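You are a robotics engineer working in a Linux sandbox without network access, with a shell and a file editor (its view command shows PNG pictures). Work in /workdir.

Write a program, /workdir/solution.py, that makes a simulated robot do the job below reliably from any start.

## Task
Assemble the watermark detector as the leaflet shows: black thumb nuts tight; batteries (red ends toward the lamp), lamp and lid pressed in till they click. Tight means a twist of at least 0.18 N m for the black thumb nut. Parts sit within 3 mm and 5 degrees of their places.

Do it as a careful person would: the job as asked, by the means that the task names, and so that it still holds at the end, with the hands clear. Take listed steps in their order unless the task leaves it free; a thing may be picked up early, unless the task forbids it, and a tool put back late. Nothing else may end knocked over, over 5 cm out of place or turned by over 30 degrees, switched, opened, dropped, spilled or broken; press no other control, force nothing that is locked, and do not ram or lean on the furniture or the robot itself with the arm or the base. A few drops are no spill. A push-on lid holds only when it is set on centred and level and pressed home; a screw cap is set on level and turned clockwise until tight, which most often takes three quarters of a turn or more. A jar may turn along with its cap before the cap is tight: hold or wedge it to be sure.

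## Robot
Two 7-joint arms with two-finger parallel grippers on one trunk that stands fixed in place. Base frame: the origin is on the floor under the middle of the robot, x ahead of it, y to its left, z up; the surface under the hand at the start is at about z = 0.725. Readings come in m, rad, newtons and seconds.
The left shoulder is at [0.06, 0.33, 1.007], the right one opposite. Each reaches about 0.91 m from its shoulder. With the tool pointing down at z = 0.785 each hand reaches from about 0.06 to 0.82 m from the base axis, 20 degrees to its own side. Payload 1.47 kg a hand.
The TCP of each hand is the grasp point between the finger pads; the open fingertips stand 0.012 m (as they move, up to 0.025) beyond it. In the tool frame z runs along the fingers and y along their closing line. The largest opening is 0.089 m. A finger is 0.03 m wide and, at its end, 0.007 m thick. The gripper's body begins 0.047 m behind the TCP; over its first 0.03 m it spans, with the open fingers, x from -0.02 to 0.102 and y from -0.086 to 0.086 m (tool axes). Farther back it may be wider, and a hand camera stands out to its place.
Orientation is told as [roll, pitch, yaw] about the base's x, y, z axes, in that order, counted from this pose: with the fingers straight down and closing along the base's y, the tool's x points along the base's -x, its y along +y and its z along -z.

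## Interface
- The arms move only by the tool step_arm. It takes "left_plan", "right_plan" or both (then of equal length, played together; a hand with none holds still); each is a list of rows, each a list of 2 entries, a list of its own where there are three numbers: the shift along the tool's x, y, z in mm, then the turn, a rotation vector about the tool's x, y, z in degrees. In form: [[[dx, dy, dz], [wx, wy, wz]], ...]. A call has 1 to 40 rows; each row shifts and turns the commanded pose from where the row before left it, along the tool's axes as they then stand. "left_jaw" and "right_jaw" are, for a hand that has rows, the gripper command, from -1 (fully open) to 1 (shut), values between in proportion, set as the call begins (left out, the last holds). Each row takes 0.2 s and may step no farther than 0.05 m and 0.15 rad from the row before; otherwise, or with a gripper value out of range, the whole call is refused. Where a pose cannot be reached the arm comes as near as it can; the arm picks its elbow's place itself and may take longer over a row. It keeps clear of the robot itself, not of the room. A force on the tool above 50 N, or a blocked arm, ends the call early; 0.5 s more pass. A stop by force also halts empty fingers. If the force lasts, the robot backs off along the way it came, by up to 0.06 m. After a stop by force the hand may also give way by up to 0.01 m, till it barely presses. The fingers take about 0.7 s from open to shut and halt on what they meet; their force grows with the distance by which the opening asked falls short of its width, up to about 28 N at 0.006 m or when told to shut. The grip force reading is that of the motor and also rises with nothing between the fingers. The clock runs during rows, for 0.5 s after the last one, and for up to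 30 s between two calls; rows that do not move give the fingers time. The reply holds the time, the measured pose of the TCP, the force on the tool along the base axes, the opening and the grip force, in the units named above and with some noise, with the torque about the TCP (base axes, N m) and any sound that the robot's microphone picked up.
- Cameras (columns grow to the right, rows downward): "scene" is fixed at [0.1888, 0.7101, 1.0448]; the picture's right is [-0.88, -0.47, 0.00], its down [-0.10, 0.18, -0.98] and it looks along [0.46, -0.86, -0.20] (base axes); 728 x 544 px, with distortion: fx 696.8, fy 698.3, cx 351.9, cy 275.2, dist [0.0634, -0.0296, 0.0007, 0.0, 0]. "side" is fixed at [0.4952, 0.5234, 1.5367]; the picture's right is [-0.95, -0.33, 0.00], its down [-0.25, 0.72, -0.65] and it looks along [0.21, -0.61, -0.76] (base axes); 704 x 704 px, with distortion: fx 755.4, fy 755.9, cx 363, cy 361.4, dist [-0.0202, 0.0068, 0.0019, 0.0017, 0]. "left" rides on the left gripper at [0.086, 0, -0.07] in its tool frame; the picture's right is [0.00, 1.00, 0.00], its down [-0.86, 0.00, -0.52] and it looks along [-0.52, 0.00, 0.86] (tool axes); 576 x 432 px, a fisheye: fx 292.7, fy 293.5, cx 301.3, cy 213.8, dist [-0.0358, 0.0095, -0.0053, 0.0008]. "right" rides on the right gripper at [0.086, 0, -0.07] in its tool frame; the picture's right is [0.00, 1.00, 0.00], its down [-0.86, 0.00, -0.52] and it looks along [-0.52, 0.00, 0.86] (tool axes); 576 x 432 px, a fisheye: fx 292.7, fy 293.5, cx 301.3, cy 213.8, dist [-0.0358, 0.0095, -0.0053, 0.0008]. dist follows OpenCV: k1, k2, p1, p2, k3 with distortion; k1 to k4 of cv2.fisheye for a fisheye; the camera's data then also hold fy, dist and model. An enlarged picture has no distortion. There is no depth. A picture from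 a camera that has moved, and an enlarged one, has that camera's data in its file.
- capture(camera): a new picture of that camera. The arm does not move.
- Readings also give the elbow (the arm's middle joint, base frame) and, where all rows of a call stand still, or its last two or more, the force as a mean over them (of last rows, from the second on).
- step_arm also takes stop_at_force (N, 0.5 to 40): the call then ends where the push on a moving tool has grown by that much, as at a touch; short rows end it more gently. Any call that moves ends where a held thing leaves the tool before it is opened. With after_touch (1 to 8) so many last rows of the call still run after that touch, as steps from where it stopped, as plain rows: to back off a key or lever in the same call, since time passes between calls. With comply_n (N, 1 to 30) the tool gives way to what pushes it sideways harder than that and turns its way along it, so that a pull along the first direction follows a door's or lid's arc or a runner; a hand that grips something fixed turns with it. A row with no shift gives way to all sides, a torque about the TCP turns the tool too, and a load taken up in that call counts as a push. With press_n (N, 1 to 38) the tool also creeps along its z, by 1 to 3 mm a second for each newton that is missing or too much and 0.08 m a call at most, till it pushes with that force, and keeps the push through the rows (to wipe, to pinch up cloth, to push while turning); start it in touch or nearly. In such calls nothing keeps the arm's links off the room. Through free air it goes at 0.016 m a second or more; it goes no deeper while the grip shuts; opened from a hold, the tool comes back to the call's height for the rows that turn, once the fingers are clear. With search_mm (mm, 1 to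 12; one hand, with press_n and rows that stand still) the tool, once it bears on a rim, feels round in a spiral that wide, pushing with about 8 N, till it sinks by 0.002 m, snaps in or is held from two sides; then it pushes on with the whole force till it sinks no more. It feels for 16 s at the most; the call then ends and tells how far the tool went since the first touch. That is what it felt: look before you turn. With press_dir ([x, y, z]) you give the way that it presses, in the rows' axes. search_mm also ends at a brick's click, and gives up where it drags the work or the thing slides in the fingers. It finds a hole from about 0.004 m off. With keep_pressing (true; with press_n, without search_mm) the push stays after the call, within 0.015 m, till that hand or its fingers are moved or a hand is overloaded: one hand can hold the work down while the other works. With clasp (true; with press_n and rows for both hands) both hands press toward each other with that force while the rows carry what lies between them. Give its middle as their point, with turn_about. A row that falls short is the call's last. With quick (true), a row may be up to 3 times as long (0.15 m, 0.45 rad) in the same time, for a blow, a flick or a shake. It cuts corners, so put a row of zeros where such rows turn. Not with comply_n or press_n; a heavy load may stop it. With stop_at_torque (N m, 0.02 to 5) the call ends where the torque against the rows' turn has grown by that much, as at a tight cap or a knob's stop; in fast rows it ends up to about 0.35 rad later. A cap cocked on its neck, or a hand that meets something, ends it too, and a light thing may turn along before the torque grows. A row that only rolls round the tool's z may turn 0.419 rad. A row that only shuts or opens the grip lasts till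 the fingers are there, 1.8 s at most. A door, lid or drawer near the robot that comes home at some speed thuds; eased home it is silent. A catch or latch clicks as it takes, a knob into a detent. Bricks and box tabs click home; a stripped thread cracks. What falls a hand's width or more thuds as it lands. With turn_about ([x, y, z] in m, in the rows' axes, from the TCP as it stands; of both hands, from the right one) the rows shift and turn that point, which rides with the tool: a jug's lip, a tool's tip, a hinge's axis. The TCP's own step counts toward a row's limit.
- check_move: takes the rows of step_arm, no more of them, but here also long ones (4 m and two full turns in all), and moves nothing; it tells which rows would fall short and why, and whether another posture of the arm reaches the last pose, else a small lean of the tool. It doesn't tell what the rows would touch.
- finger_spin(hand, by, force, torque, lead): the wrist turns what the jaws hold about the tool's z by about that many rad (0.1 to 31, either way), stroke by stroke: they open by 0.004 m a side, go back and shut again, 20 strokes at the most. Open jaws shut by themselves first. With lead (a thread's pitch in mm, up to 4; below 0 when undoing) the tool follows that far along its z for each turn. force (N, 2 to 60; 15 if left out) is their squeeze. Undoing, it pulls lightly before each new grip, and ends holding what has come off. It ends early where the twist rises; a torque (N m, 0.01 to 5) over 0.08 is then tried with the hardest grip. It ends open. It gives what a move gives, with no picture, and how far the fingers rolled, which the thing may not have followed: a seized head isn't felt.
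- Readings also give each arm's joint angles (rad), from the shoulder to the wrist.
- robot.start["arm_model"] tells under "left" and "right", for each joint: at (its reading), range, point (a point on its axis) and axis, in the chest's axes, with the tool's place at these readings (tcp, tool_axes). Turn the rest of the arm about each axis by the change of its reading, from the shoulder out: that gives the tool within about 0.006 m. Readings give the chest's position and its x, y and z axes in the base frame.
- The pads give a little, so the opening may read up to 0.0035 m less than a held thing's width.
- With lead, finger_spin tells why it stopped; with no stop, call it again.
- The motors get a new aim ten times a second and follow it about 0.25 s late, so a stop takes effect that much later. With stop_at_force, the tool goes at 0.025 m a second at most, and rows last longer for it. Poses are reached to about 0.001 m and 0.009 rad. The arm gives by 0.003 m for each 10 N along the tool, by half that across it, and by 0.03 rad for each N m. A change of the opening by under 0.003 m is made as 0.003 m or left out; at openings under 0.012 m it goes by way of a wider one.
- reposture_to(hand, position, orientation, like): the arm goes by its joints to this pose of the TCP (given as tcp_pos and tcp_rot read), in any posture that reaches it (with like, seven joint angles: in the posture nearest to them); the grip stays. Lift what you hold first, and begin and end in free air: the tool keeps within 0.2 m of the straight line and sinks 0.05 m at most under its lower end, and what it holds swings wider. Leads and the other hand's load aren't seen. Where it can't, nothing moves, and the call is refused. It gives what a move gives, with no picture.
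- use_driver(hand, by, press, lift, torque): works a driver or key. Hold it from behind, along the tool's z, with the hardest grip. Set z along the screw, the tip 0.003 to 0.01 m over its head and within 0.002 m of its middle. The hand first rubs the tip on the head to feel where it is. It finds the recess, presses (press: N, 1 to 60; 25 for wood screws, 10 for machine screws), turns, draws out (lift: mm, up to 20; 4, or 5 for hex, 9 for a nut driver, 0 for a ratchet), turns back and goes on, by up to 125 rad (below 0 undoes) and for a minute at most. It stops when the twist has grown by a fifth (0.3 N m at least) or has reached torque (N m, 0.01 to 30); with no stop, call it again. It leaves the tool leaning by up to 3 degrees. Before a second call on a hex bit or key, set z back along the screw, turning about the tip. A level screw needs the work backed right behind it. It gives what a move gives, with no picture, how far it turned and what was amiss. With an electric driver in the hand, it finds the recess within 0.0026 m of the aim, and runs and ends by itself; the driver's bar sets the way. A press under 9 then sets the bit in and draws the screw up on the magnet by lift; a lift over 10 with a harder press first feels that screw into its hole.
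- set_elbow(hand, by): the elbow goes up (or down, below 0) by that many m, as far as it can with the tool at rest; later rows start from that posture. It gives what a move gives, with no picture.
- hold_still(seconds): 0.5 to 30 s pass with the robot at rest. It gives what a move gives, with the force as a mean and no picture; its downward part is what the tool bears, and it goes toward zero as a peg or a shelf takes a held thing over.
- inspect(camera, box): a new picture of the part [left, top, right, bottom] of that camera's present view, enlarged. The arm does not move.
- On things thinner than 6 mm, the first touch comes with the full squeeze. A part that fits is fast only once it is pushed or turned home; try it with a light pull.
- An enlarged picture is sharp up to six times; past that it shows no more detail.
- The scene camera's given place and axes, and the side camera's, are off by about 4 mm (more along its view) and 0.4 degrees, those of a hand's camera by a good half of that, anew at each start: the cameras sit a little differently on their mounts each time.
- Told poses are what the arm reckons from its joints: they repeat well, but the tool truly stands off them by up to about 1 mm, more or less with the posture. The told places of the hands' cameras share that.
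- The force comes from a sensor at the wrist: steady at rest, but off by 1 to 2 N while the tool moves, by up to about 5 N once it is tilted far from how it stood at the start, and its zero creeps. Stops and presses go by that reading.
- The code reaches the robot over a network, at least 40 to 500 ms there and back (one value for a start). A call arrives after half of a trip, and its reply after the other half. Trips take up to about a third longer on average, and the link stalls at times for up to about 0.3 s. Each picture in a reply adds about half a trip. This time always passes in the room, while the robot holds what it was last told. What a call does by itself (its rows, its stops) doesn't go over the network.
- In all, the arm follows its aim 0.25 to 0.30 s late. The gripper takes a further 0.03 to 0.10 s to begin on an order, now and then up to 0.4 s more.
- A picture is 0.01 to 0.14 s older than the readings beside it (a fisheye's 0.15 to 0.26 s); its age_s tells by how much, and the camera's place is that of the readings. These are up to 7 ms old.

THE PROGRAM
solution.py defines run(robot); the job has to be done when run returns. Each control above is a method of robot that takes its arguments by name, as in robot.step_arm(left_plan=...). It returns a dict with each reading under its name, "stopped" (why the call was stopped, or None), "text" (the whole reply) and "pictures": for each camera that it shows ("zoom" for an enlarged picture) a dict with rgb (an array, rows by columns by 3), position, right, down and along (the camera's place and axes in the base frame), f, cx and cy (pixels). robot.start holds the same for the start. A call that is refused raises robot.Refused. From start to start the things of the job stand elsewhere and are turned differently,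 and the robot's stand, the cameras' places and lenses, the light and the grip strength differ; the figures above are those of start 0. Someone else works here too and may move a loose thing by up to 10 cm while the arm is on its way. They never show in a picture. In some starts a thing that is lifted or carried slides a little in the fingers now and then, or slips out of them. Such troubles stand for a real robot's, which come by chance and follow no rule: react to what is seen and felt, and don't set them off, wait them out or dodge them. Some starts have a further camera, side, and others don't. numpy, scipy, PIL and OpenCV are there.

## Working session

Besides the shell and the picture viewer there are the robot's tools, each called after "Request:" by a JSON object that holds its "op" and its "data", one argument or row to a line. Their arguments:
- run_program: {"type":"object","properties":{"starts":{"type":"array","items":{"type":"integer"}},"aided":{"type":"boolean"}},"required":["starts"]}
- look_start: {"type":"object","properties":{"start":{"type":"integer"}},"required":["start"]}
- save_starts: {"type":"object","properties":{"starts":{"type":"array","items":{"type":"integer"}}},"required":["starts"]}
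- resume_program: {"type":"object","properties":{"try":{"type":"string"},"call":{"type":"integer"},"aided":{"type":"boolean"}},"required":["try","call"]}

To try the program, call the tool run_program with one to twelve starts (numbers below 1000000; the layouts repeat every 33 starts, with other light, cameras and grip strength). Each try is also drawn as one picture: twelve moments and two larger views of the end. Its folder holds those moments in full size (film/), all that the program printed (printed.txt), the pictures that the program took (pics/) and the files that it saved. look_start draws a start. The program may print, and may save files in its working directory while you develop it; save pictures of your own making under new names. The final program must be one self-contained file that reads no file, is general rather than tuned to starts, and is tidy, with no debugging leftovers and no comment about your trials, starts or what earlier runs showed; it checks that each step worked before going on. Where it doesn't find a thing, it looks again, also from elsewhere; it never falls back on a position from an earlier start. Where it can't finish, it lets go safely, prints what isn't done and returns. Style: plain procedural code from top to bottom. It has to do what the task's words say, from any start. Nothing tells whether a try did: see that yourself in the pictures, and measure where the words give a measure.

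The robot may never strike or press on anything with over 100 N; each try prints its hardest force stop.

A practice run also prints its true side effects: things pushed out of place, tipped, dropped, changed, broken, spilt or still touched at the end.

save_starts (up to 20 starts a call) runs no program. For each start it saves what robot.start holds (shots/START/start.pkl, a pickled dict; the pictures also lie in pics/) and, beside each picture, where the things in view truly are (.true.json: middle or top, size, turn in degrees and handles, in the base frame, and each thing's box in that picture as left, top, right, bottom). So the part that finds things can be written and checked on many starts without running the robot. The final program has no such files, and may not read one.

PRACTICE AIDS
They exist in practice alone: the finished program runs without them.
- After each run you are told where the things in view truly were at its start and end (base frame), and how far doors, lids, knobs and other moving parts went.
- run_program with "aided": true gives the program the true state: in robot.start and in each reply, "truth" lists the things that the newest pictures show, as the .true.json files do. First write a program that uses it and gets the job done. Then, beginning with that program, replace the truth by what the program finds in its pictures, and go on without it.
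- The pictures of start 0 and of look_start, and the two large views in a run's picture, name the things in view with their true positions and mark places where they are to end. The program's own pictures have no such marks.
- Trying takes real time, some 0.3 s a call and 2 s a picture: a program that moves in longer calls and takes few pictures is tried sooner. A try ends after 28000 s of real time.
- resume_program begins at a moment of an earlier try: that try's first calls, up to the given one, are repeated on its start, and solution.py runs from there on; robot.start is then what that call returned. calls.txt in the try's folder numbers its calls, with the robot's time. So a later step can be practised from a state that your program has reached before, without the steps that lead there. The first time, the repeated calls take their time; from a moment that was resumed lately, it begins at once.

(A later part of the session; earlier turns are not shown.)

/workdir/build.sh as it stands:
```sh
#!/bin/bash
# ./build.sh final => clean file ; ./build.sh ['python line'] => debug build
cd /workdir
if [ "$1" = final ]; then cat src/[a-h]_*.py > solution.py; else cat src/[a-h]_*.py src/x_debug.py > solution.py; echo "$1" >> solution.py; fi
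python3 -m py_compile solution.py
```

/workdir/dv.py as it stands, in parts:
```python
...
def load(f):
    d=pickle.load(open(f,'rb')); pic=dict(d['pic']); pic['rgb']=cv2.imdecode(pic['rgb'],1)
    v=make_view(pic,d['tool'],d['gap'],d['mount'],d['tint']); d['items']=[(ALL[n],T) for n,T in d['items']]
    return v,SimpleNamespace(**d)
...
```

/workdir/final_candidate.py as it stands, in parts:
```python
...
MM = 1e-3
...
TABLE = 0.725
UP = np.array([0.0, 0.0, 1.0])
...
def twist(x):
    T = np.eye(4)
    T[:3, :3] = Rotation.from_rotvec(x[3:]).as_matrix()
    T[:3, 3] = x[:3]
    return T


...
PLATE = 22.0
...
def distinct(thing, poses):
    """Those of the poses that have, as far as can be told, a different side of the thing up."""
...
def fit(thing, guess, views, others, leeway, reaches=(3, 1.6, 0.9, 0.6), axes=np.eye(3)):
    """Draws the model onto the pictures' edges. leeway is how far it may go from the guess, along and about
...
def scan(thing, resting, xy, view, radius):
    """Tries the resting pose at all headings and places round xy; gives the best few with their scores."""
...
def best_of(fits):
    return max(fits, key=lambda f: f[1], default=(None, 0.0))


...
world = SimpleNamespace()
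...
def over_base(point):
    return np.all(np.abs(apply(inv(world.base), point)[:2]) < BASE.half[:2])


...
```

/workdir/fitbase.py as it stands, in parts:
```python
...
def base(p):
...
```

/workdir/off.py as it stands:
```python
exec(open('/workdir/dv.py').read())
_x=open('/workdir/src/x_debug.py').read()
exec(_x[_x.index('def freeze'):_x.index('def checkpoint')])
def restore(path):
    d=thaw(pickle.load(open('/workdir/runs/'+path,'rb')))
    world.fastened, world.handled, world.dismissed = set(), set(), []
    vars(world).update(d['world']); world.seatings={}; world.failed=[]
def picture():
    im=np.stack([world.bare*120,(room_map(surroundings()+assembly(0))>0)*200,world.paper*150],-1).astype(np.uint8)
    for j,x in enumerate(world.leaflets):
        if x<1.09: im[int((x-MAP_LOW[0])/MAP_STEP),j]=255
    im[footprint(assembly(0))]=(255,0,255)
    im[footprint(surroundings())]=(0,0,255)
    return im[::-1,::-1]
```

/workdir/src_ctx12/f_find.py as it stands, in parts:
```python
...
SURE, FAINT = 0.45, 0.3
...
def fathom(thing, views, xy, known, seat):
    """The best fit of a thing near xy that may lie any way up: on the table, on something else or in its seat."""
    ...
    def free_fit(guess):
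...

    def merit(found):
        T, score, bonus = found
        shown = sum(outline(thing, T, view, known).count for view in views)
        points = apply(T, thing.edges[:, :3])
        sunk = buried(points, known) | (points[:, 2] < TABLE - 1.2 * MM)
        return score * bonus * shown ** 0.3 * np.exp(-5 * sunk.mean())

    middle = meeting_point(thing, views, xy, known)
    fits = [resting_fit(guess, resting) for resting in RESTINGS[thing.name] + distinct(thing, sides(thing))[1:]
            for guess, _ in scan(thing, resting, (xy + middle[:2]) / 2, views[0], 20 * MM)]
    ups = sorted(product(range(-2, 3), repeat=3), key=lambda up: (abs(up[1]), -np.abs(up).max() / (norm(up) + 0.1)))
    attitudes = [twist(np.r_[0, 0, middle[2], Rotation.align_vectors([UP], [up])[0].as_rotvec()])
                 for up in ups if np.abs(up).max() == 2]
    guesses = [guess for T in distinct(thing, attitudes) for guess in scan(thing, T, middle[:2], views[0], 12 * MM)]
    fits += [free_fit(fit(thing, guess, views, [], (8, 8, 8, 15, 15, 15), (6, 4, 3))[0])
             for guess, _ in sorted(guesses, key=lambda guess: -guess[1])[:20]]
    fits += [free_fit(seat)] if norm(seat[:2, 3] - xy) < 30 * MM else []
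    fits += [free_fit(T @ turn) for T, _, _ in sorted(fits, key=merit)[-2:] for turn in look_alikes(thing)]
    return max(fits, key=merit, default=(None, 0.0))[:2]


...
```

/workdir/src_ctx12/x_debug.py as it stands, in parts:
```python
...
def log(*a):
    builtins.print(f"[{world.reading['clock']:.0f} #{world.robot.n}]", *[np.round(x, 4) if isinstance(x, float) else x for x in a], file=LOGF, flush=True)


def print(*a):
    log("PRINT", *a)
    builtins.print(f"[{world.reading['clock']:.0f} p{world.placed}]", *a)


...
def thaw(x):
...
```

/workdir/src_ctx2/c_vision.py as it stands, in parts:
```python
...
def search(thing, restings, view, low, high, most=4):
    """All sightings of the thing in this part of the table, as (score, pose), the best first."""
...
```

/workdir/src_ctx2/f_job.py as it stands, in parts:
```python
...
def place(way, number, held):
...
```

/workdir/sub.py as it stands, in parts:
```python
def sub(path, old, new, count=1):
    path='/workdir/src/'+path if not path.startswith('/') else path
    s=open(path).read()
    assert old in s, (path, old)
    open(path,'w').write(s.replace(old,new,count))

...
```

```bash
cd /workdir; cat src/e_plan.py
```

```text
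# ---------------------------------------------------------------- planning

# seat: the part's middle in the base's frame; rim: how far above its seat it may first touch something;
# rest: how far above its seat it stays until it is pressed or screwed home. All in millimetres.
Step = namedtuple("Step", "thing seat rim rest clicks")
STEPS = [
    Step(STAMP, (POCKET, 0, PLATE + 4), 16, 0, False),
    Step(BLOCK, (POCKET, 0, PLATE + 18), 8, 0, False),
    Step(FRAME, (POCKET, 0, PLATE + 31), 16, 0, False),
    Step(NUT, (POCKET, -POST, PLATE + 40.5), 10, 6, False),
    Step(NUT, (POCKET, POST, PLATE + 40.5), 10, 6, False),
    Step(FILTER, (SLOT, 0, PLATE + 21), 16, 0, False),
    Step(LAMP, (SOCKET, 0, PLATE + 16), 6, 1.3, True),
    Step(BATTERY, (TRAY, -9.5, PLATE + 7), 9, 4.6, True),
    Step(BATTERY, (TRAY, 9.5, PLATE + 7), 9, 4.6, True),
    Step(LID, (TRAY, 0, PLATE + 9.5), 14, 1.5, True),
]
TILTS = np.array([0, 15, -15, 30, -30, 45, 60]) * DEG
PAD = np.array([(x, 0, -z) for x in np.linspace(-15, 15, 16) for z in range(38)]) * MM
CAMERA_AND_WRIST = [box((70, 112), (-22, 22), (-104, -62), "finger"), box((27, 90), (-9, 9), (-150, -85), "finger"),
                    box((-48, 48), (-52, 52), (-300, -130), "finger")]
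# Where the fingers can take hold of the base: how far along it, the width there, and the height of their tips.
HANDLES = [(33, 54.8, PLATE + 5), (SOCKET, 36.8, PLATE + 1.8), (TRAY - 8, 40, PLATE + 1.8)]
# The axes along which a thing may be gripped, and what each costs; other things may be gripped along any.
GRIP_AXES = {FRAME.name: {0: 0}, NUT.name: {0: 0, 1: 0}, FILTER.name: {0: 2, 1: 0, 2: 0}, LAMP.name: {1: 0, 2: 0},
             BATTERY.name: {0: 0, 1: 2, 2: 2}}
# How far off their middle things may be gripped, in millimetres, and what each millimetre costs.
ASIDES = {FILTER.name: ((0, -6, 6, -12, 12), 0.03), BATTERY.name: ((0, -6, 6), 0.03), NUT.name: ((0, -4, -7), 0.25),
          FRAME.name: ((0, -16, 16, -32, 32), 0.08)}
ABOVE_SWITCH = box((-50, -29), (-48, -32), (PLATE, PLATE + 40), "red")
DETOUR, SLIDE, TURN_OVER = 3.0, 2.0, 30.0
SPARE = 11 * MM  # how much wider than a thing the fingers are as they come down on it


def seat_of(step):
    return pose(np.array(step.seat) * MM)


def built(count):
    """The solids of the base with its first parts in, in the base's frame."""
    return [(BASE.solids, np.eye(4))] + [(step.thing.solids, seat_of(step)) for step in STEPS[:count]]


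def assembly(count):
    return [(solids, world.base @ T) for solids, T in built(count)]


def over_base(point):
    return np.all(np.abs(apply(inv(world.base), point)[:2]) < BASE.half[:2])


def off_seat(number, T):
    """The shift and the turn by which the part at T is off its seat."""
    step = STEPS[number]
    offs = [untwist(inv(world.base @ seat_of(step)) @ T @ turn) for turn in symmetries(step.thing)]
    return min(offs, key=lambda off: norm(off[3:])) * [1, 1, 1, step.thing is not BATTERY, 1, 1]


def surroundings(part=None):
    """What stands on the table apart from the base and this part."""
    return [(other.thing.solids, other.pose) for other in world.loose if other is not part] + world.stands


def clearance(tools, gaps, bodies):
    """The least distance between the hand, at each of these poses and openings, and the bodies."""
    room = np.full(len(tools), np.inf)
    near = [(s, T) for solids, T in bodies for s in solids if len(tools)
            and norm(tools[:, :2, 3] - apply(T, s.centre)[:2], axis=1).min() < 0.17 + norm(s.half)]
    if not near:
        return room
    centres = np.array([apply(T, s.centre) for s, T in near])
    frames, halves = np.array([T[:3, :3] for _, T in near]), np.array([s.half for s, _ in near])
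    gaps = np.broadcast_to(np.round(gaps, 4), room.shape)
    for gap in np.unique(gaps):
        hand = gripper(min(gap, WIDE_OPEN)) + CAMERA_AND_WRIST
        middle, half = np.array([s.centre for s in hand]).T, np.array([s.half for s in hand]).T
        chosen = np.flatnonzero(gaps == gap)
        for some in np.array_split(chosen, 1 + len(chosen) * len(centres) // 4000):
            R, p = tools[some, None, :3, :3], tools[some, None, :3, 3]
            theirs = frames.swapaxes(-1, -2) @ R
            mine = np.broadcast_to(np.eye(3), theirs.shape)
            crossed = np.cross(mine[..., None, :], theirs[..., None, :, :]).reshape(theirs.shape[:2] + (9, 3))
            axes = np.concatenate([mine, theirs, unit(crossed)], 2)
            apart = axes @ ((centres - p)[..., None, :] @ R).swapaxes(-1, -2) - axes @ middle
            extent = np.abs(axes @ theirs.swapaxes(-1, -2)) @ halves[..., None] + np.abs(axes) @ half
            room[some] = (np.abs(apart) - extent).max(2).min((1, 2))
    return room


def footprint(bodies):
    """The map's cells that lie under the bodies."""
    grid = np.zeros(world.bare.shape, np.uint8)
    for solids, T in bodies:
        for s in solids:
            corners = apply(T, s.centre + s.half * np.array(list(product((-1, 1), repeat=3))))[:, :2]
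            cells = np.round((corners - MAP_LOW) / MAP_STEP)[:, ::-1].astype(np.int32)
            cv2.fillConvexPoly(grid, cv2.convexHull(cells), 1)
    return grid > 0


def room_map(bodies):
    """For each cell of the map, the distance to the bodies, to anything unknown and to the table's edge."""
    in_front = MAP_LOW[0] + np.arange(len(world.bare))[:, None] * MAP_STEP < world.leaflets
    return distance_transform_edt((world.bare | world.covered) & in_front & ~footprint(bodies)) * MAP_STEP


def room_at(room, points):
    cells = np.clip(np.round((points[..., :2] - MAP_LOW) / MAP_STEP).astype(int), 0, np.array(room.shape) - 1)
    return room[cells[..., 0], cells[..., 1]]


def lean_cost(tools):
    """The fingers should close level, and neither the camera nor the wrist may come down to the table."""
    tilt, slant = np.arcsin(np.clip(tools[..., 2, 0], -1, 1)), np.abs(tools[..., 2, 1])
    fine = (slant < 0.6) & (tools[..., 2, 2] < 0) & (tilt > -33 * DEG) & (tilt < 63 * DEG)
    return np.where(fine, (tilt / 0.6) ** 2 + (slant / 0.25) ** 2, np.inf)


def tips_over_table(tools, widths):
    up = tools[..., 2, :]
    return (up[..., 3] + up[..., 2] * reach_of_tips(widths) - np.abs(up[..., 0]) * 15 * MM
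            - np.abs(up[..., 1]) * (widths / 2 + 13 * MM) - TABLE)


def holds(thing, T):
    """Ways to grip the thing as it lies level at T: tool pose in its own frame, width and cost."""
    for k, cost in GRIP_AXES.get(thing.name, {0: 0, 1: 0, 2: 0}).items():
        if abs(T[2, k]) > 0.5:
            continue
        width, height, depths, turns = 2 * thing.half[k], half_height(thing, T), (13, 10, 6.5, 3), (0, 180)
        if thing is NUT and abs(T[2, 2]) > 0.5:
            turns = [a + b for a in (0, 180) for b in range(0, 90, 15)]
        elif thing is NUT or (thing is BATTERY and k > 0 and abs(T[2, 0]) < 0.5):
            height, depths = 0, (6.5, 3, 1.6)  # lying on its side, it is touched at half its height only
        depths = [d * MM for d in depths if d * MM < T[2, 3] + height - TABLE - 0.9 * MM]
        asides, rate = ASIDES.get(thing.name, ((0, -9, 9), 0.25))
        for turn, tilt, depth, aside in product(turns, TILTS, depths, asides):
            hand = pose(yaw=np.arctan2(T[1, k], T[0, k]) + (turn - 90) * DEG, pitch=tilt) @ FINGERS_DOWN
            pad = apply(hand, PAD + UP * reach_of_tips(width))
            lift = height - depth - pad[:, 2].min()
            middle = pad[pad[:, 2] + lift < height].mean(0)
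            hand[:3, 3] = T[:3, 3] + [-middle[0], -middle[1], lift] + aside * MM * unit(hand[:3, 0] * [1, 1, 0])
            wanted = min(depths[0], (10 if thing in (NUT, BATTERY) else 13) * MM)
            yield inv(T) @ hand, width, cost + ((depth - wanted) / (6 * MM)) ** 2 + abs(aside) * rate


def bite(thing, grips, widths):
    """How far the pads reach over the thing; a round one is touched along its axis only."""
    body, grid = thing.solids[0], np.array(list(product(np.linspace(-1, 1, 5), repeat=3)))
    points = grid * thing.half if body.axis is None else body.centre + grid * body.half * np.eye(3)[body.axis]
    local = (points - grips[:, None, :3, 3]) @ grips[:, :3, :3]
    return np.minimum(15 * MM - np.abs(local[..., 0]), reach_of_tips(widths)[:, None] - local[..., 2]).max(1)


def grasps(thing, start, *goals):
    """The ways to grip the thing at start. They also serve to set it down at the goals, where the fingertips may come
    to the table a little before it does."""
    rows = [row for T in (start, *goals) for row in holds(thing, levelled(T))]
    grip, width, cost = (np.array([row[k] for row in rows]) for k in range(3))
    grip = grip.reshape(-1, 4, 4)
    cost = np.where(bite(thing, grip, width) > 1.4 * MM, cost, np.inf)
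    for T, least in [(start, 0.5)] + [(goal, -7) for goal in goals]:
        height = tips_over_table(T @ grip, width) / MM
        cost = cost + np.where(height > least, lean_cost(T @ grip) + 0.6 * np.maximum(0.5 - height, 0), np.inf)
    keep = np.unique(np.round(grip, 4) + 0.0, axis=0, return_index=True)[1] if rows else np.arange(0)
    keep = keep[np.isfinite(cost[keep])]
    return SimpleNamespace(grip=grip[keep], width=width[keep], cost=cost[keep])


def letting_go(width):
    return np.maximum(width + 6 * MM, 14 * MM)


def seatings(number, T):
    """The grasps of a part lying at T with which the fingers have room at its seat."""
    step = STEPS[number]
    key = (number, tuple(np.round(T[2, :3], 2)), round((T[2, 3] - TABLE) / MM))
    if key not in world.seatings:
        ways = grasps(step.thing, T)
        seats = seat_of(step) @ np.array(symmetries(step.thing))
        tools = seats[:, None] @ ways.grip
        lean = lean_cost(tools)
        i, j = np.nonzero((lean < (0.01 if step.thing is NUT else np.inf)) & (np.abs(tools[..., 2, 1]) < 0.1))
        raised = pose(UP * (step.rest + (step.thing is BATTERY) * 1.8) * MM) @ tools[i, j]
        gaps = ways.width[j], letting_go(ways.width[j])
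        room = np.minimum(*(clearance(raised, gap, built(number)) for gap in gaps))
        cost = ways.cost[j] + lean[i, j] + crowding(room, 0.8 * MM)
        i, j, cost = (x[np.isfinite(cost)] for x in (i, j, cost))
        world.seatings[key] = SimpleNamespace(grip=ways.grip[j], width=ways.width[j], seat=seats[i], cost=cost)
    return world.seatings[key]


def effort(tools, gaps=WIDE_OPEN):
    """For each hand, the cost of working at these tool poses and of coming down to them."""
    high = tools.copy()
    high[..., 2, 3] = TRAVEL
    crowded = crowding(leaflet_room(tools, gaps), 8 * MM, MM)
    return np.array([(strain(hand, tools) + strain(hand, high)) / 2 + crowded for hand in HANDS])


def picking_costs(T, ways, bodies):
    """For each hand, the cost of gripping a thing at T in these ways; those that have just failed cost more."""
    grips, index = np.unique(np.round(ways.grip, 6), axis=0, return_inverse=True)
    widths = np.zeros(len(grips))
    widths[index.ravel()] = ways.width
    tools, gaps = T @ grips, widths + SPARE
    costs = effort(tools, gaps + 8 * MM) + crowding(clearance(tools, gaps, bodies), 2 * MM, 0.5 * MM)
    return (costs + sum(2 * (norm(tools - failed, axis=(1, 2)) < 0.3) for failed in world.failed))[:, index.ravel()]


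def seating_effort(number, tools):
    """A nut is turned all the way round, so the hand needs room at every roll."""
    if STEPS[number].thing is NUT:
        return effort(tools) + crowding(leaflet_room(tools).min(-1, keepdims=True, initial=1), 8 * MM)
    return effort(tools)


def alike(tools, costs):
    """Of the tool poses that are turned alike, one for all, and for each hand the least of their costs."""
    _, first, group = np.unique(np.round(tools[:, :3, :3], 2) + 0.0, axis=0, return_index=True, return_inverse=True)
    least = np.full((2, len(first)), np.inf)
    np.minimum.at(least, (slice(None), group.ravel()), costs)
    return tools[first], least[:, None]


def cheapest(costs, ways, **more):
    """The best of the ways by its costs for each hand; the hand that is at work already is slightly preferred."""
    costs = costs + np.array([[0.2 * (hand != world.active)] for hand in HANDS])
    if not np.isfinite(costs).any():
        return None
    h, k = np.unravel_index(costs.argmin(), costs.shape)
    return SimpleNamespace(**{**{name: values[k] for name, values in vars(ways).items()}, **more,
                              "hand": HANDS[h], "cost": costs[h, k]})


def direct_way(number, part):
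    """How one hand can take the part to its seat; None if none can."""
    ways = seatings(number, part.pose)
    if not len(ways.cost):
        return None
    costs = ways.cost + picking_costs(part.pose, ways, surroundings(part) + assembly(number))
    return cheapest(costs + seating_effort(number, world.base @ ways.seat @ ways.grip), ways, part=part, goal=None)


def free_places(part, side):
    """Poses at which the part can be set down with this side up, those near the base and with much room first."""
    room = room_map(surroundings(part) + assembly(0))
    spots = MAP_LOW + np.argwhere(room > norm(part.thing.half) + 15 * MM) * MAP_STEP
    middle = (world.base[:2, 3] + [0.45, 0]) / 2
    costs = norm(spots - middle, axis=1) - 2 * np.minimum(room_at(room, spots), 0.075)
    chosen = []
    for spot in spots[np.argsort(costs)[:3000]]:
        if len(chosen) < 10 and all(norm(spot - other) > 0.05 for other in chosen):
            chosen.append(spot)
    if not chosen:
        raise Trouble(f"there is no free place for the {part.thing.name}")
    return np.array([pose(np.r_[spot, 0], yaw) @ side for spot in chosen for yaw in np.arange(0, 360, 20) * DEG])


def quarter_turns(thing, T):
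    """How many times the fingers have to turn the thing over till it stands as it will in its seat."""
    upright = max((T @ turn)[2, 2] for turn in symmetries(thing))
    return round(np.arccos(np.clip(upright, -1, 1)) / (np.pi / 2)) + (thing is LAMP and abs(T[2, 1]) > 0.7)


def onward(number, side):
    """The grasps that bring a part lying on this side nearer to its seat, with all that they cost each hand."""
    thing, ways = STEPS[number].thing, seatings(number, side)
    costs = ways.cost + seating_effort(number, world.base @ ways.seat @ ways.grip)
    if np.isfinite(costs).any():
        return [(ways, costs)]
    turns = quarter_turns(thing, side)
    nearer = [grasps(thing, side, other) for other in sides(thing) if quarter_turns(thing, other) == turns - 1]
    return [(ways, np.tile(ways.cost + TURN_OVER * turns, (2, 1))) for ways in nearer if len(ways.cost)]


def detour(number, part, side):
    """How one hand can set the part down on this side where a hand can take it further; None if none can."""
    first = grasps(part.thing, part.pose, side)
    if not len(first.cost):
        return None
    bodies, goals, after = surroundings(part) + assembly(number), free_places(part, side), onward(number, side)
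    picking = first.cost + picking_costs(part.pose, first, bodies)

    def roughly(ways, costs):
        grips, least = alike(ways.grip, costs)
        return (least + effort(goals[:, None] @ grips)).min((0, 2))

    rough = roughly(first, picking) + np.min([roughly(*way) for way in after] + [np.full(len(goals), np.inf)], 0)
    rough += np.arange(len(goals)) * 0.002
    options = []
    for k in np.argsort(rough)[:np.isfinite(rough).sum()]:
        way = cheapest(picking + picking_costs(goals[k], first, bodies), first, part=part, goal=goals[k])
        if way:
            way.cost += DETOUR + min((costs + picking_costs(goals[k], ways, bodies)).min() for ways, costs in after)
            options += [way] * int(way.cost < np.inf)
        if len(options) == 6:
            break
    return best_way(options)


def plucking(number, part):
    """How one hand can take a leaning part as if it lay flat, and lay it down in the open; None if none can."""
    leaning, flat = part.pose, flattened(part.thing, part.pose)
    if np.abs(leaning[2, :3]).max() < np.cos(26 * DEG):
        return None
    part.pose = flat
    way = detour(number, part, on_table(part.thing, shifted(flat, -flat[:3, 3])))
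    part.pose = leaning
    if way:
        way.grip, way.goal = inv(leaning) @ flat @ way.grip, way.goal @ inv(flat) @ leaning
    return way


def best_way(ways):
    return min((way for way in ways if way and way.cost < np.inf), key=lambda way: way.cost, default=None)


def choose(number, parts):
    """The best way to go on with this step, with one of these parts."""
    thing = STEPS[number].thing
    way = best_way(direct_way(number, part) for part in parts)
    if way and way.cost < DETOUR + 1:
        return way
    way = best_way([way] + [detour(number, part, side) for part in parts for side in sides(thing)
                            if quarter_turns(thing, side) <= max(quarter_turns(thing, part.pose), not way)])
    return way or best_way(plucking(number, part) for part in parts)


def outlook(number, bases):
    """What the steps from this one on would cost with the base at each of these places."""
    total, parts = np.zeros(len(bases)), list(world.loose)
    for n, step in list(enumerate(STEPS))[number:]:
        k = next((k for k, part in enumerate(parts) if part.thing is step.thing), None)
        part = None if k is None else parts.pop(k)
        T = part.pose if part and len(seatings(n, part.pose).cost) else RESTINGS[step.thing.name][0]
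        ways, possible = seatings(n, T), np.isfinite(total)
        picking = np.minimum(picking_costs(T, ways, surroundings(part)), DETOUR * (1 + (step.thing is FILTER)))
        tools, least = alike(ways.seat @ ways.grip, ways.cost + picking)
        total[possible] += (least + seating_effort(n, bases[possible, None] @ tools)).min((0, 2))
    return total


def between(start, end, share):
    return pose(start[:3, 3] + (end[:3, 3] - start[:3, 3]) * share,
                heading(start) + wrap(heading(end) - heading(start)) * share)


def tips_at(point, yaw, tilt, gap, depth):
    """The tool pose at which the fingertips, up to this depth, are centred on the point and reach down to it."""
    hand = pose(yaw=yaw, pitch=tilt) @ FINGERS_DOWN
    pad = apply(hand, PAD + UP * reach_of_tips(gap))
    lowest = pad[pad[:, 2] < pad[:, 2].min() + depth]
    return shifted(hand, point - np.r_[lowest[:, :2].mean(0), lowest[:, 2].min()])


def shoving(number, part):
    """How the closed fingertips can push the part on: into its seat if it lies nearly there, else to where it has room.
    It is kept away from the switch. None if there is no way."""
    bodies, middle, off = surroundings(part) + assembly(number), part.pose[:3, 3], off_seat(number, part.pose)
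    points = apply(part.pose, np.array(list(product(np.linspace(-1, 1, 7), repeat=3))) * part.thing.half)
    shifts = np.array([pose(yaw=heading(world.base) + turn)[:3, 0] * length * MM
                       for turn in np.arange(0, 360, 15) * DEG for length in (30, 50, 75, 100, 130, 160)])
    swept = points + shifts[:, None, None] * np.linspace(0, 1, 14)[:, None, None]
    room, on_top = (room_at(room_map(these), swept[:, -1]).min(1) for these in (bodies, []))
    costs = (60 * buried(swept, bodies + [([ABOVE_SWITCH], world.base)]).mean(2).max(1) + 10 * norm(shifts, axis=1)
             + 0.15 * np.maximum(45 - room / MM, 0) + crowding(on_top, 10 * MM))
    if norm(off[:2]) < 12 * MM and norm(off[3:]) < 20 * DEG:
        inward = unit(np.array([off[4], -off[3]]) * 30 * MM - off[:2]) * max(norm(off[:2]), 2 * MM)
        shifts, costs = np.r_[shifts, [world.base[:3, :2] @ inward]], np.r_[costs, -10]
    rows = []
    for k in np.argsort(costs)[:40]:
        ahead = unit(shifts[k])
        path = points[np.abs((points - middle) @ np.cross(UP, ahead)) < 15.5 * MM]
        rear = ((path - middle) @ ahead).min()
        top = path[(path - middle) @ ahead < rear + 4 * MM, 2].max()
        for depth, spare, side, tilt in product((4, 7, 13), (11, 18), (-90, 90), TILTS[:5]):
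            tips = np.r_[(middle + ahead * (rear - spare * MM))[:2], max(top - depth * MM, TABLE + MM)]
            start = tips_at(tips, np.arctan2(ahead[1], ahead[0]) + side * DEG, tilt, 0.0, 0.5 * MM)
            rows.append((start, shifts[k] + ahead * (5 + spare - 11) * MM, costs[k] + 8 / depth + 0.05 * spare))
    start, shift, cost = map(np.array, zip(*rows))
    tools = np.array([[shifted(T, by * share) for T, by in zip(start, shift)] for share in np.linspace(0, 1, 6)])
    room = np.min([clearance(at, 0.0, bodies) for at in tools]
                  + [clearance(start, 0.0, [(part.thing.solids, part.pose)])], 0)
    cost += 3 * lean_cost(start) + crowding(room, MM)
    return cheapest(cost + effort(tools, 0.0).max(1), SimpleNamespace(start=start, shift=shift))


def handles(number):
    """The grasps of the base, in its own frame, with room for the fingers."""
    grip, width, cost = map(np.array, zip(*[
        (tips_at(np.array([along, 0, low]) * MM, side, tilt, width * MM, 5 * MM), width * MM,
         (tilt / 0.6) ** 2 + 0.5 * (low < PLATE + 3))
        for (along, width, low), side, tilt in product(HANDLES, (0, np.pi), TILTS[:5])]))
    cost += np.where(clearance(grip, width + 10 * MM, built(number)) > 0.5 * MM, 0, np.inf)
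    return SimpleNamespace(grip=grip, width=width, cost=cost)


def better_place(number):
    """How to slide the base to where the remaining steps go better; None if it is best left where it is."""
    present = outlook(number, world.base[None])[0]
    if present < 2 * SLIDE + 0.5 * (len(STEPS) - number):
        return None
    offsets = np.array(list(product(np.arange(-0.16, 0.01, 0.02), np.arange(-0.12, 0.13, 0.02),
                                    np.arange(-90, 91, 15) * DEG)))
    goals = np.array([pose(world.base[:3, 3] + [x, y, 0], heading(world.base) + turn) for x, y, turn in offsets])
    paths = np.array([[between(world.base, goal, share) for share in np.linspace(0, 1, 13)] for goal in goals])
    rim = BASE.edges[(BASE.edges[:, 14] == 0) & (BASE.edges[:, 2] < 5.5 * MM)][::4, :3] * [1.02, 1.04, 0]
    room = room_at(room_map(surroundings()), rim @ paths[..., :3, :3].swapaxes(-1, -2) + paths[..., None, :3, 3]).min(2)
    clear = room[:, 1:].min(1) >= np.clip(room[0, 0], MAP_STEP, 15 * MM)
    goals, paths, offsets, room = (x[clear] for x in (goals, paths, offsets, room))
    ways = handles(number)
    tools = paths[:, ::2, None] @ ways.grip
    sliding = ways.cost + effort(tools).max(2)
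    sliding[np.array([np.abs(np.diff(roll_of(hand, tools), axis=1)).max(1) > 2 for hand in HANDS])] = np.inf
    costs = SLIDE + 15 * norm(offsets[:, :2], axis=1) + np.abs(offsets[:, 2]) + 0.5 * sliding.min((0, 2))
    costs += 40 * np.maximum(0.04 - room[:, -1], 0)
    some = np.flatnonzero(np.isfinite(costs))
    totals = np.full(len(goals), np.inf)
    totals[some] = costs[some] + outlook(number, goals[some])
    for k in np.argsort(totals)[:10]:
        crowded = clearance(tools[k].reshape(-1, 4, 4), np.tile(ways.width, 7) + 10 * MM, surroundings())
        way = cheapest(sliding[:, k] + crowding(crowded.reshape(7, -1).min(0), 4 * MM), ways, goal=goals[k])
        if way and totals[k] < present:
            return way
    return None
```

```bash
cd /workdir; cat sub.py; cat > /tmp/e1.py <<'E'
from sub import sub
sub('f_find.py','''    def merit(found):
        T, score, bonus = found''','''    def free_fits(place, radius):
        ups = sorted(product(range(-2, 3), repeat=3), key=lambda up: (abs(up[1]), -np.abs(up).max() / (norm(up) + 0.1)))
        attitudes = [twist(np.r_[0, 0, place[2], Rotation.align_vectors([UP], [up])[0].as_rotvec()])
                     for up in ups if np.abs(up).max() == 2]
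        guesses = [guess for T in distinct(thing, attitudes) for guess in scan(thing, T, place[:2], views[0], radius)]
        return [free_fit(fit(thing, guess, views, [], (8, 8, 8, 15, 15, 15), (6, 4, 3))[0])
                for guess, _ in sorted(guesses, key=lambda guess: -guess[1])[:20]]

    def merit(found):
        T, score, bonus = found''')
sub('f_find.py','''    ups = sorted(product(range(-2, 3), repeat=3), key=lambda up: (abs(up[1]), -np.abs(up).max() / (norm(up) + 0.1)))
    attitudes = [twist(np.r_[0, 0, middle[2], Rotation.align_vectors([UP], [up])[0].as_rotvec()])
                 for up in ups if np.abs(up).max() == 2]
    guesses = [guess for T in distinct(thing, attitudes) for guess in scan(thing, T, middle[:2], views[0], 12 * MM)]
    fits += [free_fit(fit(thing, guess, views, [], (8, 8, 8, 15, 15, 15), (6, 4, 3))[0])
             for guess, _ in sorted(guesses, key=lambda guess: -guess[1])[:20]]
    fits += [free_fit(seat)] if norm(seat[:2, 3] - xy) < 30 * MM else []
''','''    fits += free_fits(middle, 12 * MM) + ([free_fit(seat)] if norm(seat[:2, 3] - xy) < 30 * MM else [])
    for height in (20, 8, 32):
        if over_base(middle) and best_of(fits)[1] < SURE + 0.2:
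            fits += free_fits(np.r_[xy, TABLE + (PLATE + height) * MM], 25 * MM)
''')
E
PYTHONPATH=. python3 /tmp/e1.py; cat > t31.py <<'E'
exec(open('/workdir/off.py').read())
import re,os
part=int(sys.argv[1]); pats=sys.argv[2:]
files=sorted(f for p in pats for f in glob.glob(f'runs/{p}/*.known'))
for i,f in enumerate(files):
    if i%2!=part: continue
    run=os.path.dirname(f)
    d=thaw(pickle.load(open(f,'rb')))
    L=[load(f'{run}/{n}.pkl') for n in d['names']]
    views=[l[0] for l in L]; world.base=L[0][1].base
    thing,xy,known,seat=d['thing'],d['xy'],d['known'],d.get('seat',np.eye(4))
    if norm(xy-world.base[:2,3])>0.14: continue
    line=[l for l in open(run+'/log.txt') if d['names'][0] in l][0]
    old=float(re.search(r'score ([\d.]+)',line).group(1))
    if old>0.65: continue
    t=time.time(); T,s=fathom(thing,views,xy,known,seat)
    To=L[0][1].items[0][1] if L[0][1].items else np.eye(4)
    print(f[5:-13],thing.name,'old %.2f new %.2f'%(old,s),T[:3,3]*1000,T[2,:3],'moved %.1f'%(norm(T[:3,3]-To[:3,3])*1000),'t %.1f'%(time.time()-t),'over',over_base(T[:3,3]),flush=True)
    pickle.dump(T,open(f+'.new','wb'))
E
(OMP_NUM_THREADS=1 timeout 550 python3 t31.py 0 046_start227 > /tmp/a0.txt 2>&1 &  OMP_NUM_THREADS=1 timeout 550 python3 t31.py 1 046_start227 > /tmp/a1.txt 2>&1; wait); cat /tmp/a0.txt /tmp/a1.txt | sort
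```

```text
def sub(path, old, new, count=1):
    path='/workdir/src/'+path if not path.startswith('/') else path
    s=open(path).read()
    assert old in s, (path, old)
    open(path,'w').write(s.replace(old,new,count))

def between(f, a, b, new):
    p='/workdir/src/'+f; s=open(p).read(); i=s.index(a); j=s.index(b,i+1) if b else len(s)
    open(p,'w').write(s[:i]+new+s[j:])
046_start227/v040 stamp plate old 0.27 new 0.88 [595.17  38.08 767.54] [-1.  0. -0.] moved 13.8 t 21.5 over True
046_start227/v045 stamp plate old 0.22 new 0.85 [595.2   37.91 767.08] [-1.    0.01 -0.  ] moved 35.8 t 20.6 over True
046_start227/v049 stamp plate old 0.16 new 0.87 [595.36  37.95 767.3 ] [-1.  0.  0.] moved 18.7 t 20.6 over True
046_start227/v051 stamp plate old 0.11 new 0.11 [539.28 -77.88 745.8 ] [ 0.34 -0.5  -0.79] moved 0.0 t 11.5 over False
046_start227/v059 stamp plate old 0.10 new 0.10 [630.53  76.03 749.  ] [0. 1. 0.] moved 0.0 t 12.7 over True
046_start227/v065 stamp plate old 0.05 new 0.05 [519.9   87.39 750.71] [ 1.    0.04 -0.05] moved 0.0 t 11.8 over False
046_start227/v068 stamp plate old 0.12 new 0.12 [515.58 -76.31 749.  ] [0. 1. 0.] moved 0.0 t 11.1 over False
046_start227/v078 stamp plate old 0.09 new 0.09 [513.04  84.31 749.  ] [ 0. -1.  0.] moved 0.0 t 15.4 over False
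046_start227/v083 stamp plate old 0.07 new 0.07 [683.49 -17.23 747.62] [-0.83 -0.25  0.5 ] moved 0.0 t 13.2 over False
046_start227/v098 stamp plate old 0.23 new 0.86 [595.21  37.82 767.36] [-1. -0. -0.] moved 21.6 t 25.5 over True
046_start227/v103 stamp plate old 0.25 new 0.83 [594.97  37.93 767.57] [-1. -0. -0.] moved 37.3 t 25.0 over True
046_start227/v107 stamp plate old 0.09 new 0.09 [497.94 -84.62 761.91] [ 0.   -0.98 -0.21] moved 0.0 t 11.5 over False
046_start227/v109 stamp plate old 0.21 new 0.69 [595.39  37.85 767.48] [-1.  0.  0.] moved 15.8 t 55.6 over True
046_start227/v117 stamp plate old 0.17 new 0.17 [612.89  76.68 749.  ] [ 0. -1. -0.] moved 0.0 t 11.2 over True
046_start227/v123 stamp plate old 0.11 new 0.11 [538.76 -79.66 737.52] [-0.53 -0.15 -0.83] moved 0.0 t 12.8 over False
046_start227/v134 stamp plate old 0.04 new 0.04 [510.52  41.   735.3 ] [-0.2   0.49  0.85] moved 0.0 t 14.3 over False
046_start227/v139 stamp plate old 0.05 new 0.04 [677.8  -14.23 749.  ] [0. 1. 0.] moved 0.0 t 14.6 over False
046_start227/v154 stamp plate old 0.28 new 0.36 [604.81  39.29 770.63] [-0.87 -0.02  0.49] moved 16.0 t 51.7 over True
046_start227/v159 stamp plate old 0.24 new 0.84 [594.92  37.86 767.54] [-1. -0. -0.] moved 37.6 t 30.1 over True
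046_start227/v163 stamp plate old 0.08 new 0.08 [522.89 -70.8  745.  ] [ 1. -0. -0.] moved 0.0 t 16.7 over False
046_start227/v165 stamp plate old 0.18 new 0.48 [595.45  37.38 768.07] [-1.  0. -0.] moved 23.1 t 53.4 over True
046_start227/v173 stamp plate old 0.17 new 0.17 [613.32  77.23 749.  ] [-0. -1. -0.] moved 0.0 t 16.4 over True
046_start227/v179 stamp plate old 0.03 new 0.03 [507.99  45.48 749.19] [ 1.    0.04 -0.02] moved 0.0 t 15.9 over False
046_start227/v182 stamp plate old 0.09 new 0.09 [511.66 -77.13 745.  ] [ 1. -0. -0.] moved 0.0 t 16.2 over False
046_start227/v192 stamp plate old 0.13 new 0.12 [522.13  52.5  759.94] [ 0.03 -0.99 -0.15] moved 0.0 t 16.4 over False
046_start227/v212 stamp plate old 0.20 new 0.29 [602.96  18.14 771.71] [-0.99 -0.11  0.01] moved 27.9 t 56.7 over True
046_start227/v217 stamp plate old 0.25 new 0.38 [592.39  33.7  771.61] [-0.95  0.06  0.29] moved 25.0 t 55.7 over True
046_start227/v221 stamp plate old 0.14 new 0.14 [536.39 -81.72 741.24] [ 0.78 -0.01 -0.63] moved 0.0 t 16.1 over False
046_start227/v223 stamp plate old 0.21 new 0.64 [595.2   37.87 767.5 ] [-1.  0.  0.] moved 19.2 t 48.4 over True
046_start227/v231 stamp plate old 0.12 new 0.12 [629.85  70.34 749.  ] [0. 1. 0.] moved 0.0 t 15.2 over True
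046_start227/v237 stamp plate old 0.03 new 0.03 [507.4   77.05 745.  ] [1. 0. 0.] moved 0.0 t 16.9 over False
046_start227/v240 stamp plate old 0.15 new 0.15 [512.38 -76.19 745.  ] [ 1. -0. -0.] moved 0.0 t 14.1 over False
046_start227/v250 stamp plate old 0.13 new 0.12 [513.25  43.22 751.38] [-0.65 -0.   -0.76] moved 0.0 t 16.4 over False
046_start227/v255 stamp plate old 0.05 new 0.05 [678.04  -5.67 745.  ] [1. 0. 0.] moved 0.0 t 15.9 over False
046_start227/v270 stamp plate old 0.23 new 0.34 [605.27  39.15 770.72] [-0.87 -0.06  0.49] moved 21.3 t 42.3 over True
046_start227/v279 stamp plate old 0.13 new 0.12 [545.67 -91.46 747.24] [-0.78 -0.53 -0.34] moved 0.0 t 16.6 over False
046_start227/v289 stamp plate old 0.08 new 0.08 [631.28  91.54 786.17] [0.84 0.54 0.04] moved 0.0 t 17.0 over False
046_start227/v294 stamp plate old 0.04 new 0.04 [676.86  84.83 749.  ] [0. 1. 0.] moved 0.0 t 16.7 over False
046_start227/v331 stamp plate old 0.22 new 0.38 [594.09  38.24 768.76] [-0.99  0.08 -0.08] moved 17.6 t 54.9 over True
046_start227/v337 stamp plate old 0.12 new 0.12 [522.34 -70.64 746.96] [ 0.9   0.   -0.44] moved 0.0 t 13.8 over False
046_start227/v347 stamp plate old 0.15 new 0.15 [621.47 100.77 732.65] [-0.66  0.31  0.68] moved 0.0 t 15.1 over False
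046_start227/v353 stamp plate old 0.05 new 0.06 [522.78  82.53 749.29] [0.97 0.22 0.07] moved 29.3 t 14.2 over False
```

```bash
cd /workdir; cat > /tmp/e1.py <<'E'
from sub import sub
sub('f_find.py','def free_fits(place, radius):','def free_fits(place, view, radius):')
sub('f_find.py','scan(thing, T, place[:2], views[0], radius)','scan(thing, T, place[:2], view, radius)')
sub('f_find.py','free_fits(middle, 12 * MM)','free_fits(middle, views[0], 12 * MM)')
sub('f_find.py','''    for height in (20, 8, 32):
        if over_base(middle) and best_of(fits)[1] < SURE + 0.2:
            fits += free_fits(np.r_[xy, TABLE + (PLATE + height) * MM], 25 * MM)
''','''    for height, view in zip((20, 20, 8, 34), 2 * views):
        if over_base(middle) and best_of(fits)[1] < SURE + 0.2:
            fits += free_fits(np.r_[xy, TABLE + (PLATE + height) * MM], view, 25 * MM)
''')
E
PYTHONPATH=. python3 /tmp/e1.py; sed -i 's/    t=time.time(); T,s=fathom/    if not over_base(meeting_point(thing,views,xy,known)): continue\n    t=time.time(); T,s=fathom/' t31.py
(OMP_NUM_THREADS=1 python3 t31.py 0 046_* 045_* 043_* 040_* 039_* 038_* 037_* 036_* 033_* > /tmp/a0.txt 2>&1 &  OMP_NUM_THREADS=1 python3 t31.py 1 046_* 045_* 043_* 040_* 039_* 038_* 037_* 036_* 033_* > /tmp/a1.txt 2>&1; wait); cat /tmp/a0.txt /tmp/a1.txt | sort
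```

```text
Still running in the background as job /tmp/bash_jobs.1000/2918995604ec (pid 15090).
```

```bash
cat /tmp/a0.txt /tmp/a1.txt | sort
```

```text
033_start102/v070 black thumb nut old 0.19 new 0.76 [534.54  40.4  785.63] [-0.3  -0.01 -0.95] moved 34.4 t 11.6 over True
033_start102/v075 black thumb nut old 0.17 new 0.26 [553.78  43.02 771.82] [-0.92 -0.1  -0.38] moved 22.7 t 11.9 over True
033_start102/v077 black thumb nut old 0.24 new 0.30 [622.71  92.38 765.7 ] [-0.99  0.13  0.03] moved 15.9 t 15.9 over True
033_start102/v080 black thumb nut old 0.20 new 0.75 [534.47  40.5  786.05] [-0.23  0.21 -0.95] moved 34.7 t 13.4 over True
033_start114/v014 green filter slide old 0.62 new 0.78 [596.97 -64.   760.38] [-0.97  0.1   0.21] moved 0.0 t 13.0 over True
033_start116/v048 clear acrylic block old 0.36 new 0.41 [601.58  12.42 769.53] [-0.03 -0.02 -1.  ] moved 33.7 t 31.8 over True
033_start116/v108 clear acrylic block old 0.51 new 0.51 [595.74  16.4  763.73] [-0.48  0.   -0.88] moved 0.0 t 31.0 over True
033_start117/v125 battery old 0.03 new 0.19 [522.09   4.62 768.62] [-0.06  0.2  -0.98] moved 25.6 t 11.3 over True
033_start117/v169 battery old 0.04 new 0.18 [521.57   5.71 768.1 ] [ 0.05  0.16 -0.99] moved 24.1 t 13.8 over True
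033_start117/v213 battery old 0.03 new 0.80 [518.54  -4.29 754.25] [ 0.02 -0.2  -0.98] moved 19.6 t 10.6 over True
033_start117/v257 battery old 0.03 new 0.25 [519.88   4.49 766.01] [ 0.24  0.07 -0.97] moved 21.7 t 13.8 over True
033_start117/v301 battery old 0.04 new 0.20 [522.12   5.34 767.5 ] [ 0.06  0.17 -0.98] moved 24.6 t 11.5 over True
033_start117/v345 battery old 0.03 new 0.26 [519.76   4.4  766.2 ] [ 0.26  0.04 -0.97] moved 22.3 t 12.3 over True
036_start155/v078 green filter slide old 0.02 new 0.02 [513.31 -17.78 767.41] [-0.49  0.86 -0.15] moved 10.5 t 64.1 over True
036_start155/v087 green filter slide old 0.01 new 0.01 [517.65 -14.48 761.44] [-0.46 -0.72 -0.52] moved 22.5 t 60.8 over True
036_start155/v096 green filter slide old 0.01 new 0.01 [526.85 -17.58 767.45] [-0.38 -0.92 -0.03] moved 7.7 t 53.9 over True
036_start157/v037 stamp plate old 0.09 new 0.09 [651.97 -70.3  746.25] [0.06 0.13 0.99] moved 0.0 t 11.7 over True
036_start157/v044 stamp plate old 0.22 new 0.28 [633.19 -46.51 782.18] [-0.89 -0.05 -0.45] moved 43.3 t 48.0 over True
040_start206/v071 green filter slide old 0.02 new 0.02 [646.15  14.71 804.98] [ 0.12 -0.99 -0.01] moved 0.1 t 49.2 over True
040_start206/v078 green filter slide old 0.01 new 0.01 [592.53 -77.95 767.27] [-0.21  0.    0.98] moved 0.0 t 60.9 over True
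043_start214/v052 blue clamp frame old 0.00 new 0.00 [458.95 -43.34 781.27] [-0.36 -0.63  0.69] moved 13.2 t 60.2 over True
043_start214/v068 blue clamp frame old 0.00 new 0.00 [456.22 -40.94 775.94] [-0.3  -0.72  0.63] moved 36.7 t 59.1 over True
043_start214/v073 blue clamp frame old 0.00 new 0.00 [458.9  -44.25 781.87] [-0.27 -0.66  0.7 ] moved 13.4 t 55.9 over True
043_start214/v094 blue clamp frame old 0.00 new 0.00 [474.08 -38.53 785.25] [-0.49 -0.39  0.78] moved 9.8 t 52.0 over True
043_start214/v120 blue clamp frame old 0.00 new 0.00 [474.4  -38.71 783.12] [-0.46 -0.43  0.78] moved 8.3 t 51.1 over True
043_start214/v146 blue clamp frame old 0.00 new 0.00 [474.09 -38.75 783.58] [-0.47 -0.42  0.78] moved 9.1 t 53.0 over True
043_start214/v172 blue clamp frame old 0.00 new 0.00 [473.35 -38.87 782.79] [-0.42 -0.42  0.8 ] moved 8.2 t 67.5 over True
045_start4/v072 orange lamp plug old 0.16 new 0.11 [592.38  22.62 764.03] [ 0.71 -0.24  0.66] moved 25.4 t 59.2 over True
045_start4/v075 orange lamp plug old 0.12 new 0.12 [592.53  22.94 764.48] [ 0.7  -0.24  0.67] moved 16.7 t 69.9 over True
045_start4/v100 orange lamp plug old 0.20 new 0.11 [592.37  22.69 764.1 ] [ 0.71 -0.24  0.66] moved 23.8 t 65.0 over True
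045_start4/v103 orange lamp plug old 0.09 new 0.10 [580.31   5.32 773.61] [0.74 0.   0.67] moved 18.0 t 50.3 over True
045_start4/v128 orange lamp plug old 0.08 new 0.10 [580.11   5.64 773.5 ] [0.74 0.   0.67] moved 18.4 t 45.1 over True
045_start4/v131 orange lamp plug old 0.05 new 0.10 [592.07  26.56 767.34] [ 0.65 -0.03  0.76] moved 10.4 t 62.0 over True
045_start4/v154 orange lamp plug old 0.11 new 0.10 [595.27  19.4  768.66] [0.71 0.25 0.66] moved 18.6 t 53.7 over True
045_start4/v157 orange lamp plug old 0.11 new 0.12 [592.43  22.63 764.12] [ 0.71 -0.24  0.66] moved 6.5 t 58.6 over True
045_start4/v182 orange lamp plug old 0.17 new 0.10 [591.55  22.84 764.11] [ 0.69 -0.14  0.71] moved 23.7 t 53.1 over True
045_start4/v185 orange lamp plug old 0.19 new 0.12 [592.58  22.66 764.45] [ 0.71 -0.24  0.66] moved 24.2 t 57.2 over True
045_start4/v212 orange lamp plug old 0.05 new 0.11 [591.48  26.22 764.69] [ 0.57 -0.82  0.01] moved 10.7 t 60.3 over True
045_start4/v215 orange lamp plug old 0.09 new 0.10 [580.26   5.33 773.42] [0.74 0.   0.67] moved 19.2 t 63.0 over True
045_start4/v240 orange lamp plug old 0.15 new 0.12 [592.43  22.74 764.09] [ 0.71 -0.23  0.67] moved 23.9 t 68.4 over True
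045_start4/v243 orange lamp plug old 0.15 new 0.12 [592.65  22.88 764.5 ] [ 0.7  -0.24  0.67] moved 17.4 t 63.3 over True
045_start4/v272 orange lamp plug old 0.17 new 0.10 [591.79  22.62 764.24] [ 0.72 -0.13  0.68] moved 23.8 t 63.2 over True
045_start4/v275 orange lamp plug old 0.16 new 0.12 [592.58  22.68 764.6 ] [ 0.71 -0.23  0.67] moved 24.4 t 69.8 over True
045_start5/v095 battery old 0.05 new 0.05 [466.19  61.71 767.07] [ 0.32  0.18 -0.93] moved 14.5 t 19.2 over True
045_start5/v102 battery old 0.04 new 0.05 [466.36  61.97 766.83] [ 0.32  0.21 -0.92] moved 14.8 t 29.2 over True
045_start7/v074 orange lamp plug old 0.06 new 0.13 [552.85  94.93 765.17] [ 0.69 -0.23  0.68] moved 6.1 t 59.4 over True
046_start227/v049 stamp plate old 0.16 new 0.87 [595.36  37.95 767.3 ] [-1.  0.  0.] moved 18.7 t 23.0 over True
046_start227/v154 stamp plate old 0.28 new 0.88 [595.1   37.65 767.53] [-1. -0. -0.] moved 22.2 t 37.1 over True
046_start227/v159 stamp plate old 0.24 new 0.84 [594.92  37.86 767.54] [-1. -0. -0.] moved 37.6 t 25.2 over True
046_start227/v165 stamp plate old 0.18 new 0.48 [595.45  37.38 768.07] [-1.  0. -0.] moved 23.1 t 59.1 over True
046_start227/v212 stamp plate old 0.20 new 0.81 [595.32  38.07 767.32] [-1.  0.  0.] moved 19.8 t 43.5 over True
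046_start227/v217 stamp plate old 0.25 new 0.83 [595.17  37.67 766.88] [-1.   -0.01 -0.  ] moved 23.8 t 42.0 over True
046_start227/v223 stamp plate old 0.21 new 0.64 [595.2   37.87 767.5 ] [-1.  0.  0.] moved 19.2 t 80.6 over True
```

```bash
cd /workdir; cat /tmp/a0.txt /tmp/a1.txt | sort | grep 046_; cat res.sh; sed -n 62,68p runs/046_start227/calls.txt | cut -c1-200
```

```text
046_start227/v040 stamp plate old 0.27 new 0.88 [595.17  38.08 767.54] [-1.  0. -0.] moved 13.8 t 21.7 over True
046_start227/v045 stamp plate old 0.22 new 0.85 [595.2   37.91 767.08] [-1.    0.01 -0.  ] moved 35.8 t 20.7 over True
046_start227/v049 stamp plate old 0.16 new 0.87 [595.36  37.95 767.3 ] [-1.  0.  0.] moved 18.7 t 23.0 over True
046_start227/v098 stamp plate old 0.23 new 0.86 [595.21  37.82 767.36] [-1. -0. -0.] moved 21.6 t 22.7 over True
046_start227/v103 stamp plate old 0.25 new 0.83 [594.97  37.93 767.57] [-1. -0. -0.] moved 37.3 t 22.6 over True
046_start227/v109 stamp plate old 0.21 new 0.69 [595.39  37.85 767.48] [-1.  0.  0.] moved 15.8 t 34.0 over True
046_start227/v154 stamp plate old 0.28 new 0.88 [595.1   37.65 767.53] [-1. -0. -0.] moved 22.2 t 37.1 over True
046_start227/v159 stamp plate old 0.24 new 0.84 [594.92  37.86 767.54] [-1. -0. -0.] moved 37.6 t 25.2 over True
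046_start227/v165 stamp plate old 0.18 new 0.48 [595.45  37.38 768.07] [-1.  0. -0.] moved 23.1 t 59.1 over True
046_start227/v212 stamp plate old 0.20 new 0.81 [595.32  38.07 767.32] [-1.  0.  0.] moved 19.8 t 43.5 over True
046_start227/v217 stamp plate old 0.25 new 0.83 [595.17  37.67 766.88] [-1.   -0.01 -0.  ] moved 23.8 t 42.0 over True
046_start227/v223 stamp plate old 0.21 new 0.64 [595.2   37.87 767.5 ] [-1.  0.  0.] moved 19.2 t 80.6 over True
046_start227/v270 stamp plate old 0.23 new 0.86 [595.31  37.6  767.33] [-1. -0. -0.] moved 20.5 t 43.4 over True
046_start227/v275 stamp plate old 0.23 new 0.83 [595.19  37.99 767.17] [-1.  0.  0.] moved 38.3 t 22.1 over True
046_start227/v281 stamp plate old 0.14 new 0.62 [595.11  38.01 767.4 ] [-1.  0. -0.] moved 29.0 t 48.2 over True
046_start227/v328 stamp plate old 0.24 new 0.90 [595.12  38.02 767.35] [-1. -0.  0.] moved 19.7 t 25.7 over True
046_start227/v331 stamp plate old 0.22 new 0.38 [594.09  38.24 768.76] [-0.99  0.08 -0.08] moved 17.6 t 51.6 over True
046_start227/v339 stamp plate old 0.20 new 0.64 [595.26  37.86 767.58] [-1.  0.  0.] moved 19.2 t 53.6 over True
#!/bin/bash
# res.sh CHECKPOINT CALL THING HAND : resume after a drop of THING
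./build.sh "RESUME = '$1'
_r = restore
def restore(robot, path):
    _r(robot, path); world.reading = robot.start; world.aim = {h: tool(h) for h in HANDS}; world.robot.n = $2
    part = [p for p in world.loose if p.thing is $3][0]; world.handled.add($3.name); part.pose = tool('$4'); forget(part); world.active = '$4'
$5"
62 124.9 s step_arm
63 127.2 s step_arm
64 133.5 s step_arm
65 135.1 s step_arm
66 136.6 s step_arm
67 138.1 s step_arm
68 142.6 s step_arm
```

```bash
cd /workdir; ./res.sh 046_start227/cp_0.pk 67 STAMP right "STOP_AT = 2"; tail -8 solution.py
```

```text
        print(traceback.format_exc()[-900:])
    log("real seconds", time.time() - t0)
RESUME = '046_start227/cp_0.pk'
_r = restore
def restore(robot, path):
    _r(robot, path); world.reading = robot.start; world.aim = {h: tool(h) for h in HANDS}; world.robot.n = 67
    part = [p for p in world.loose if p.thing is STAMP][0]; world.handled.add(STAMP.name); part.pose = tool('right'); forget(part); world.active = 'right'
STOP_AT = 2
```

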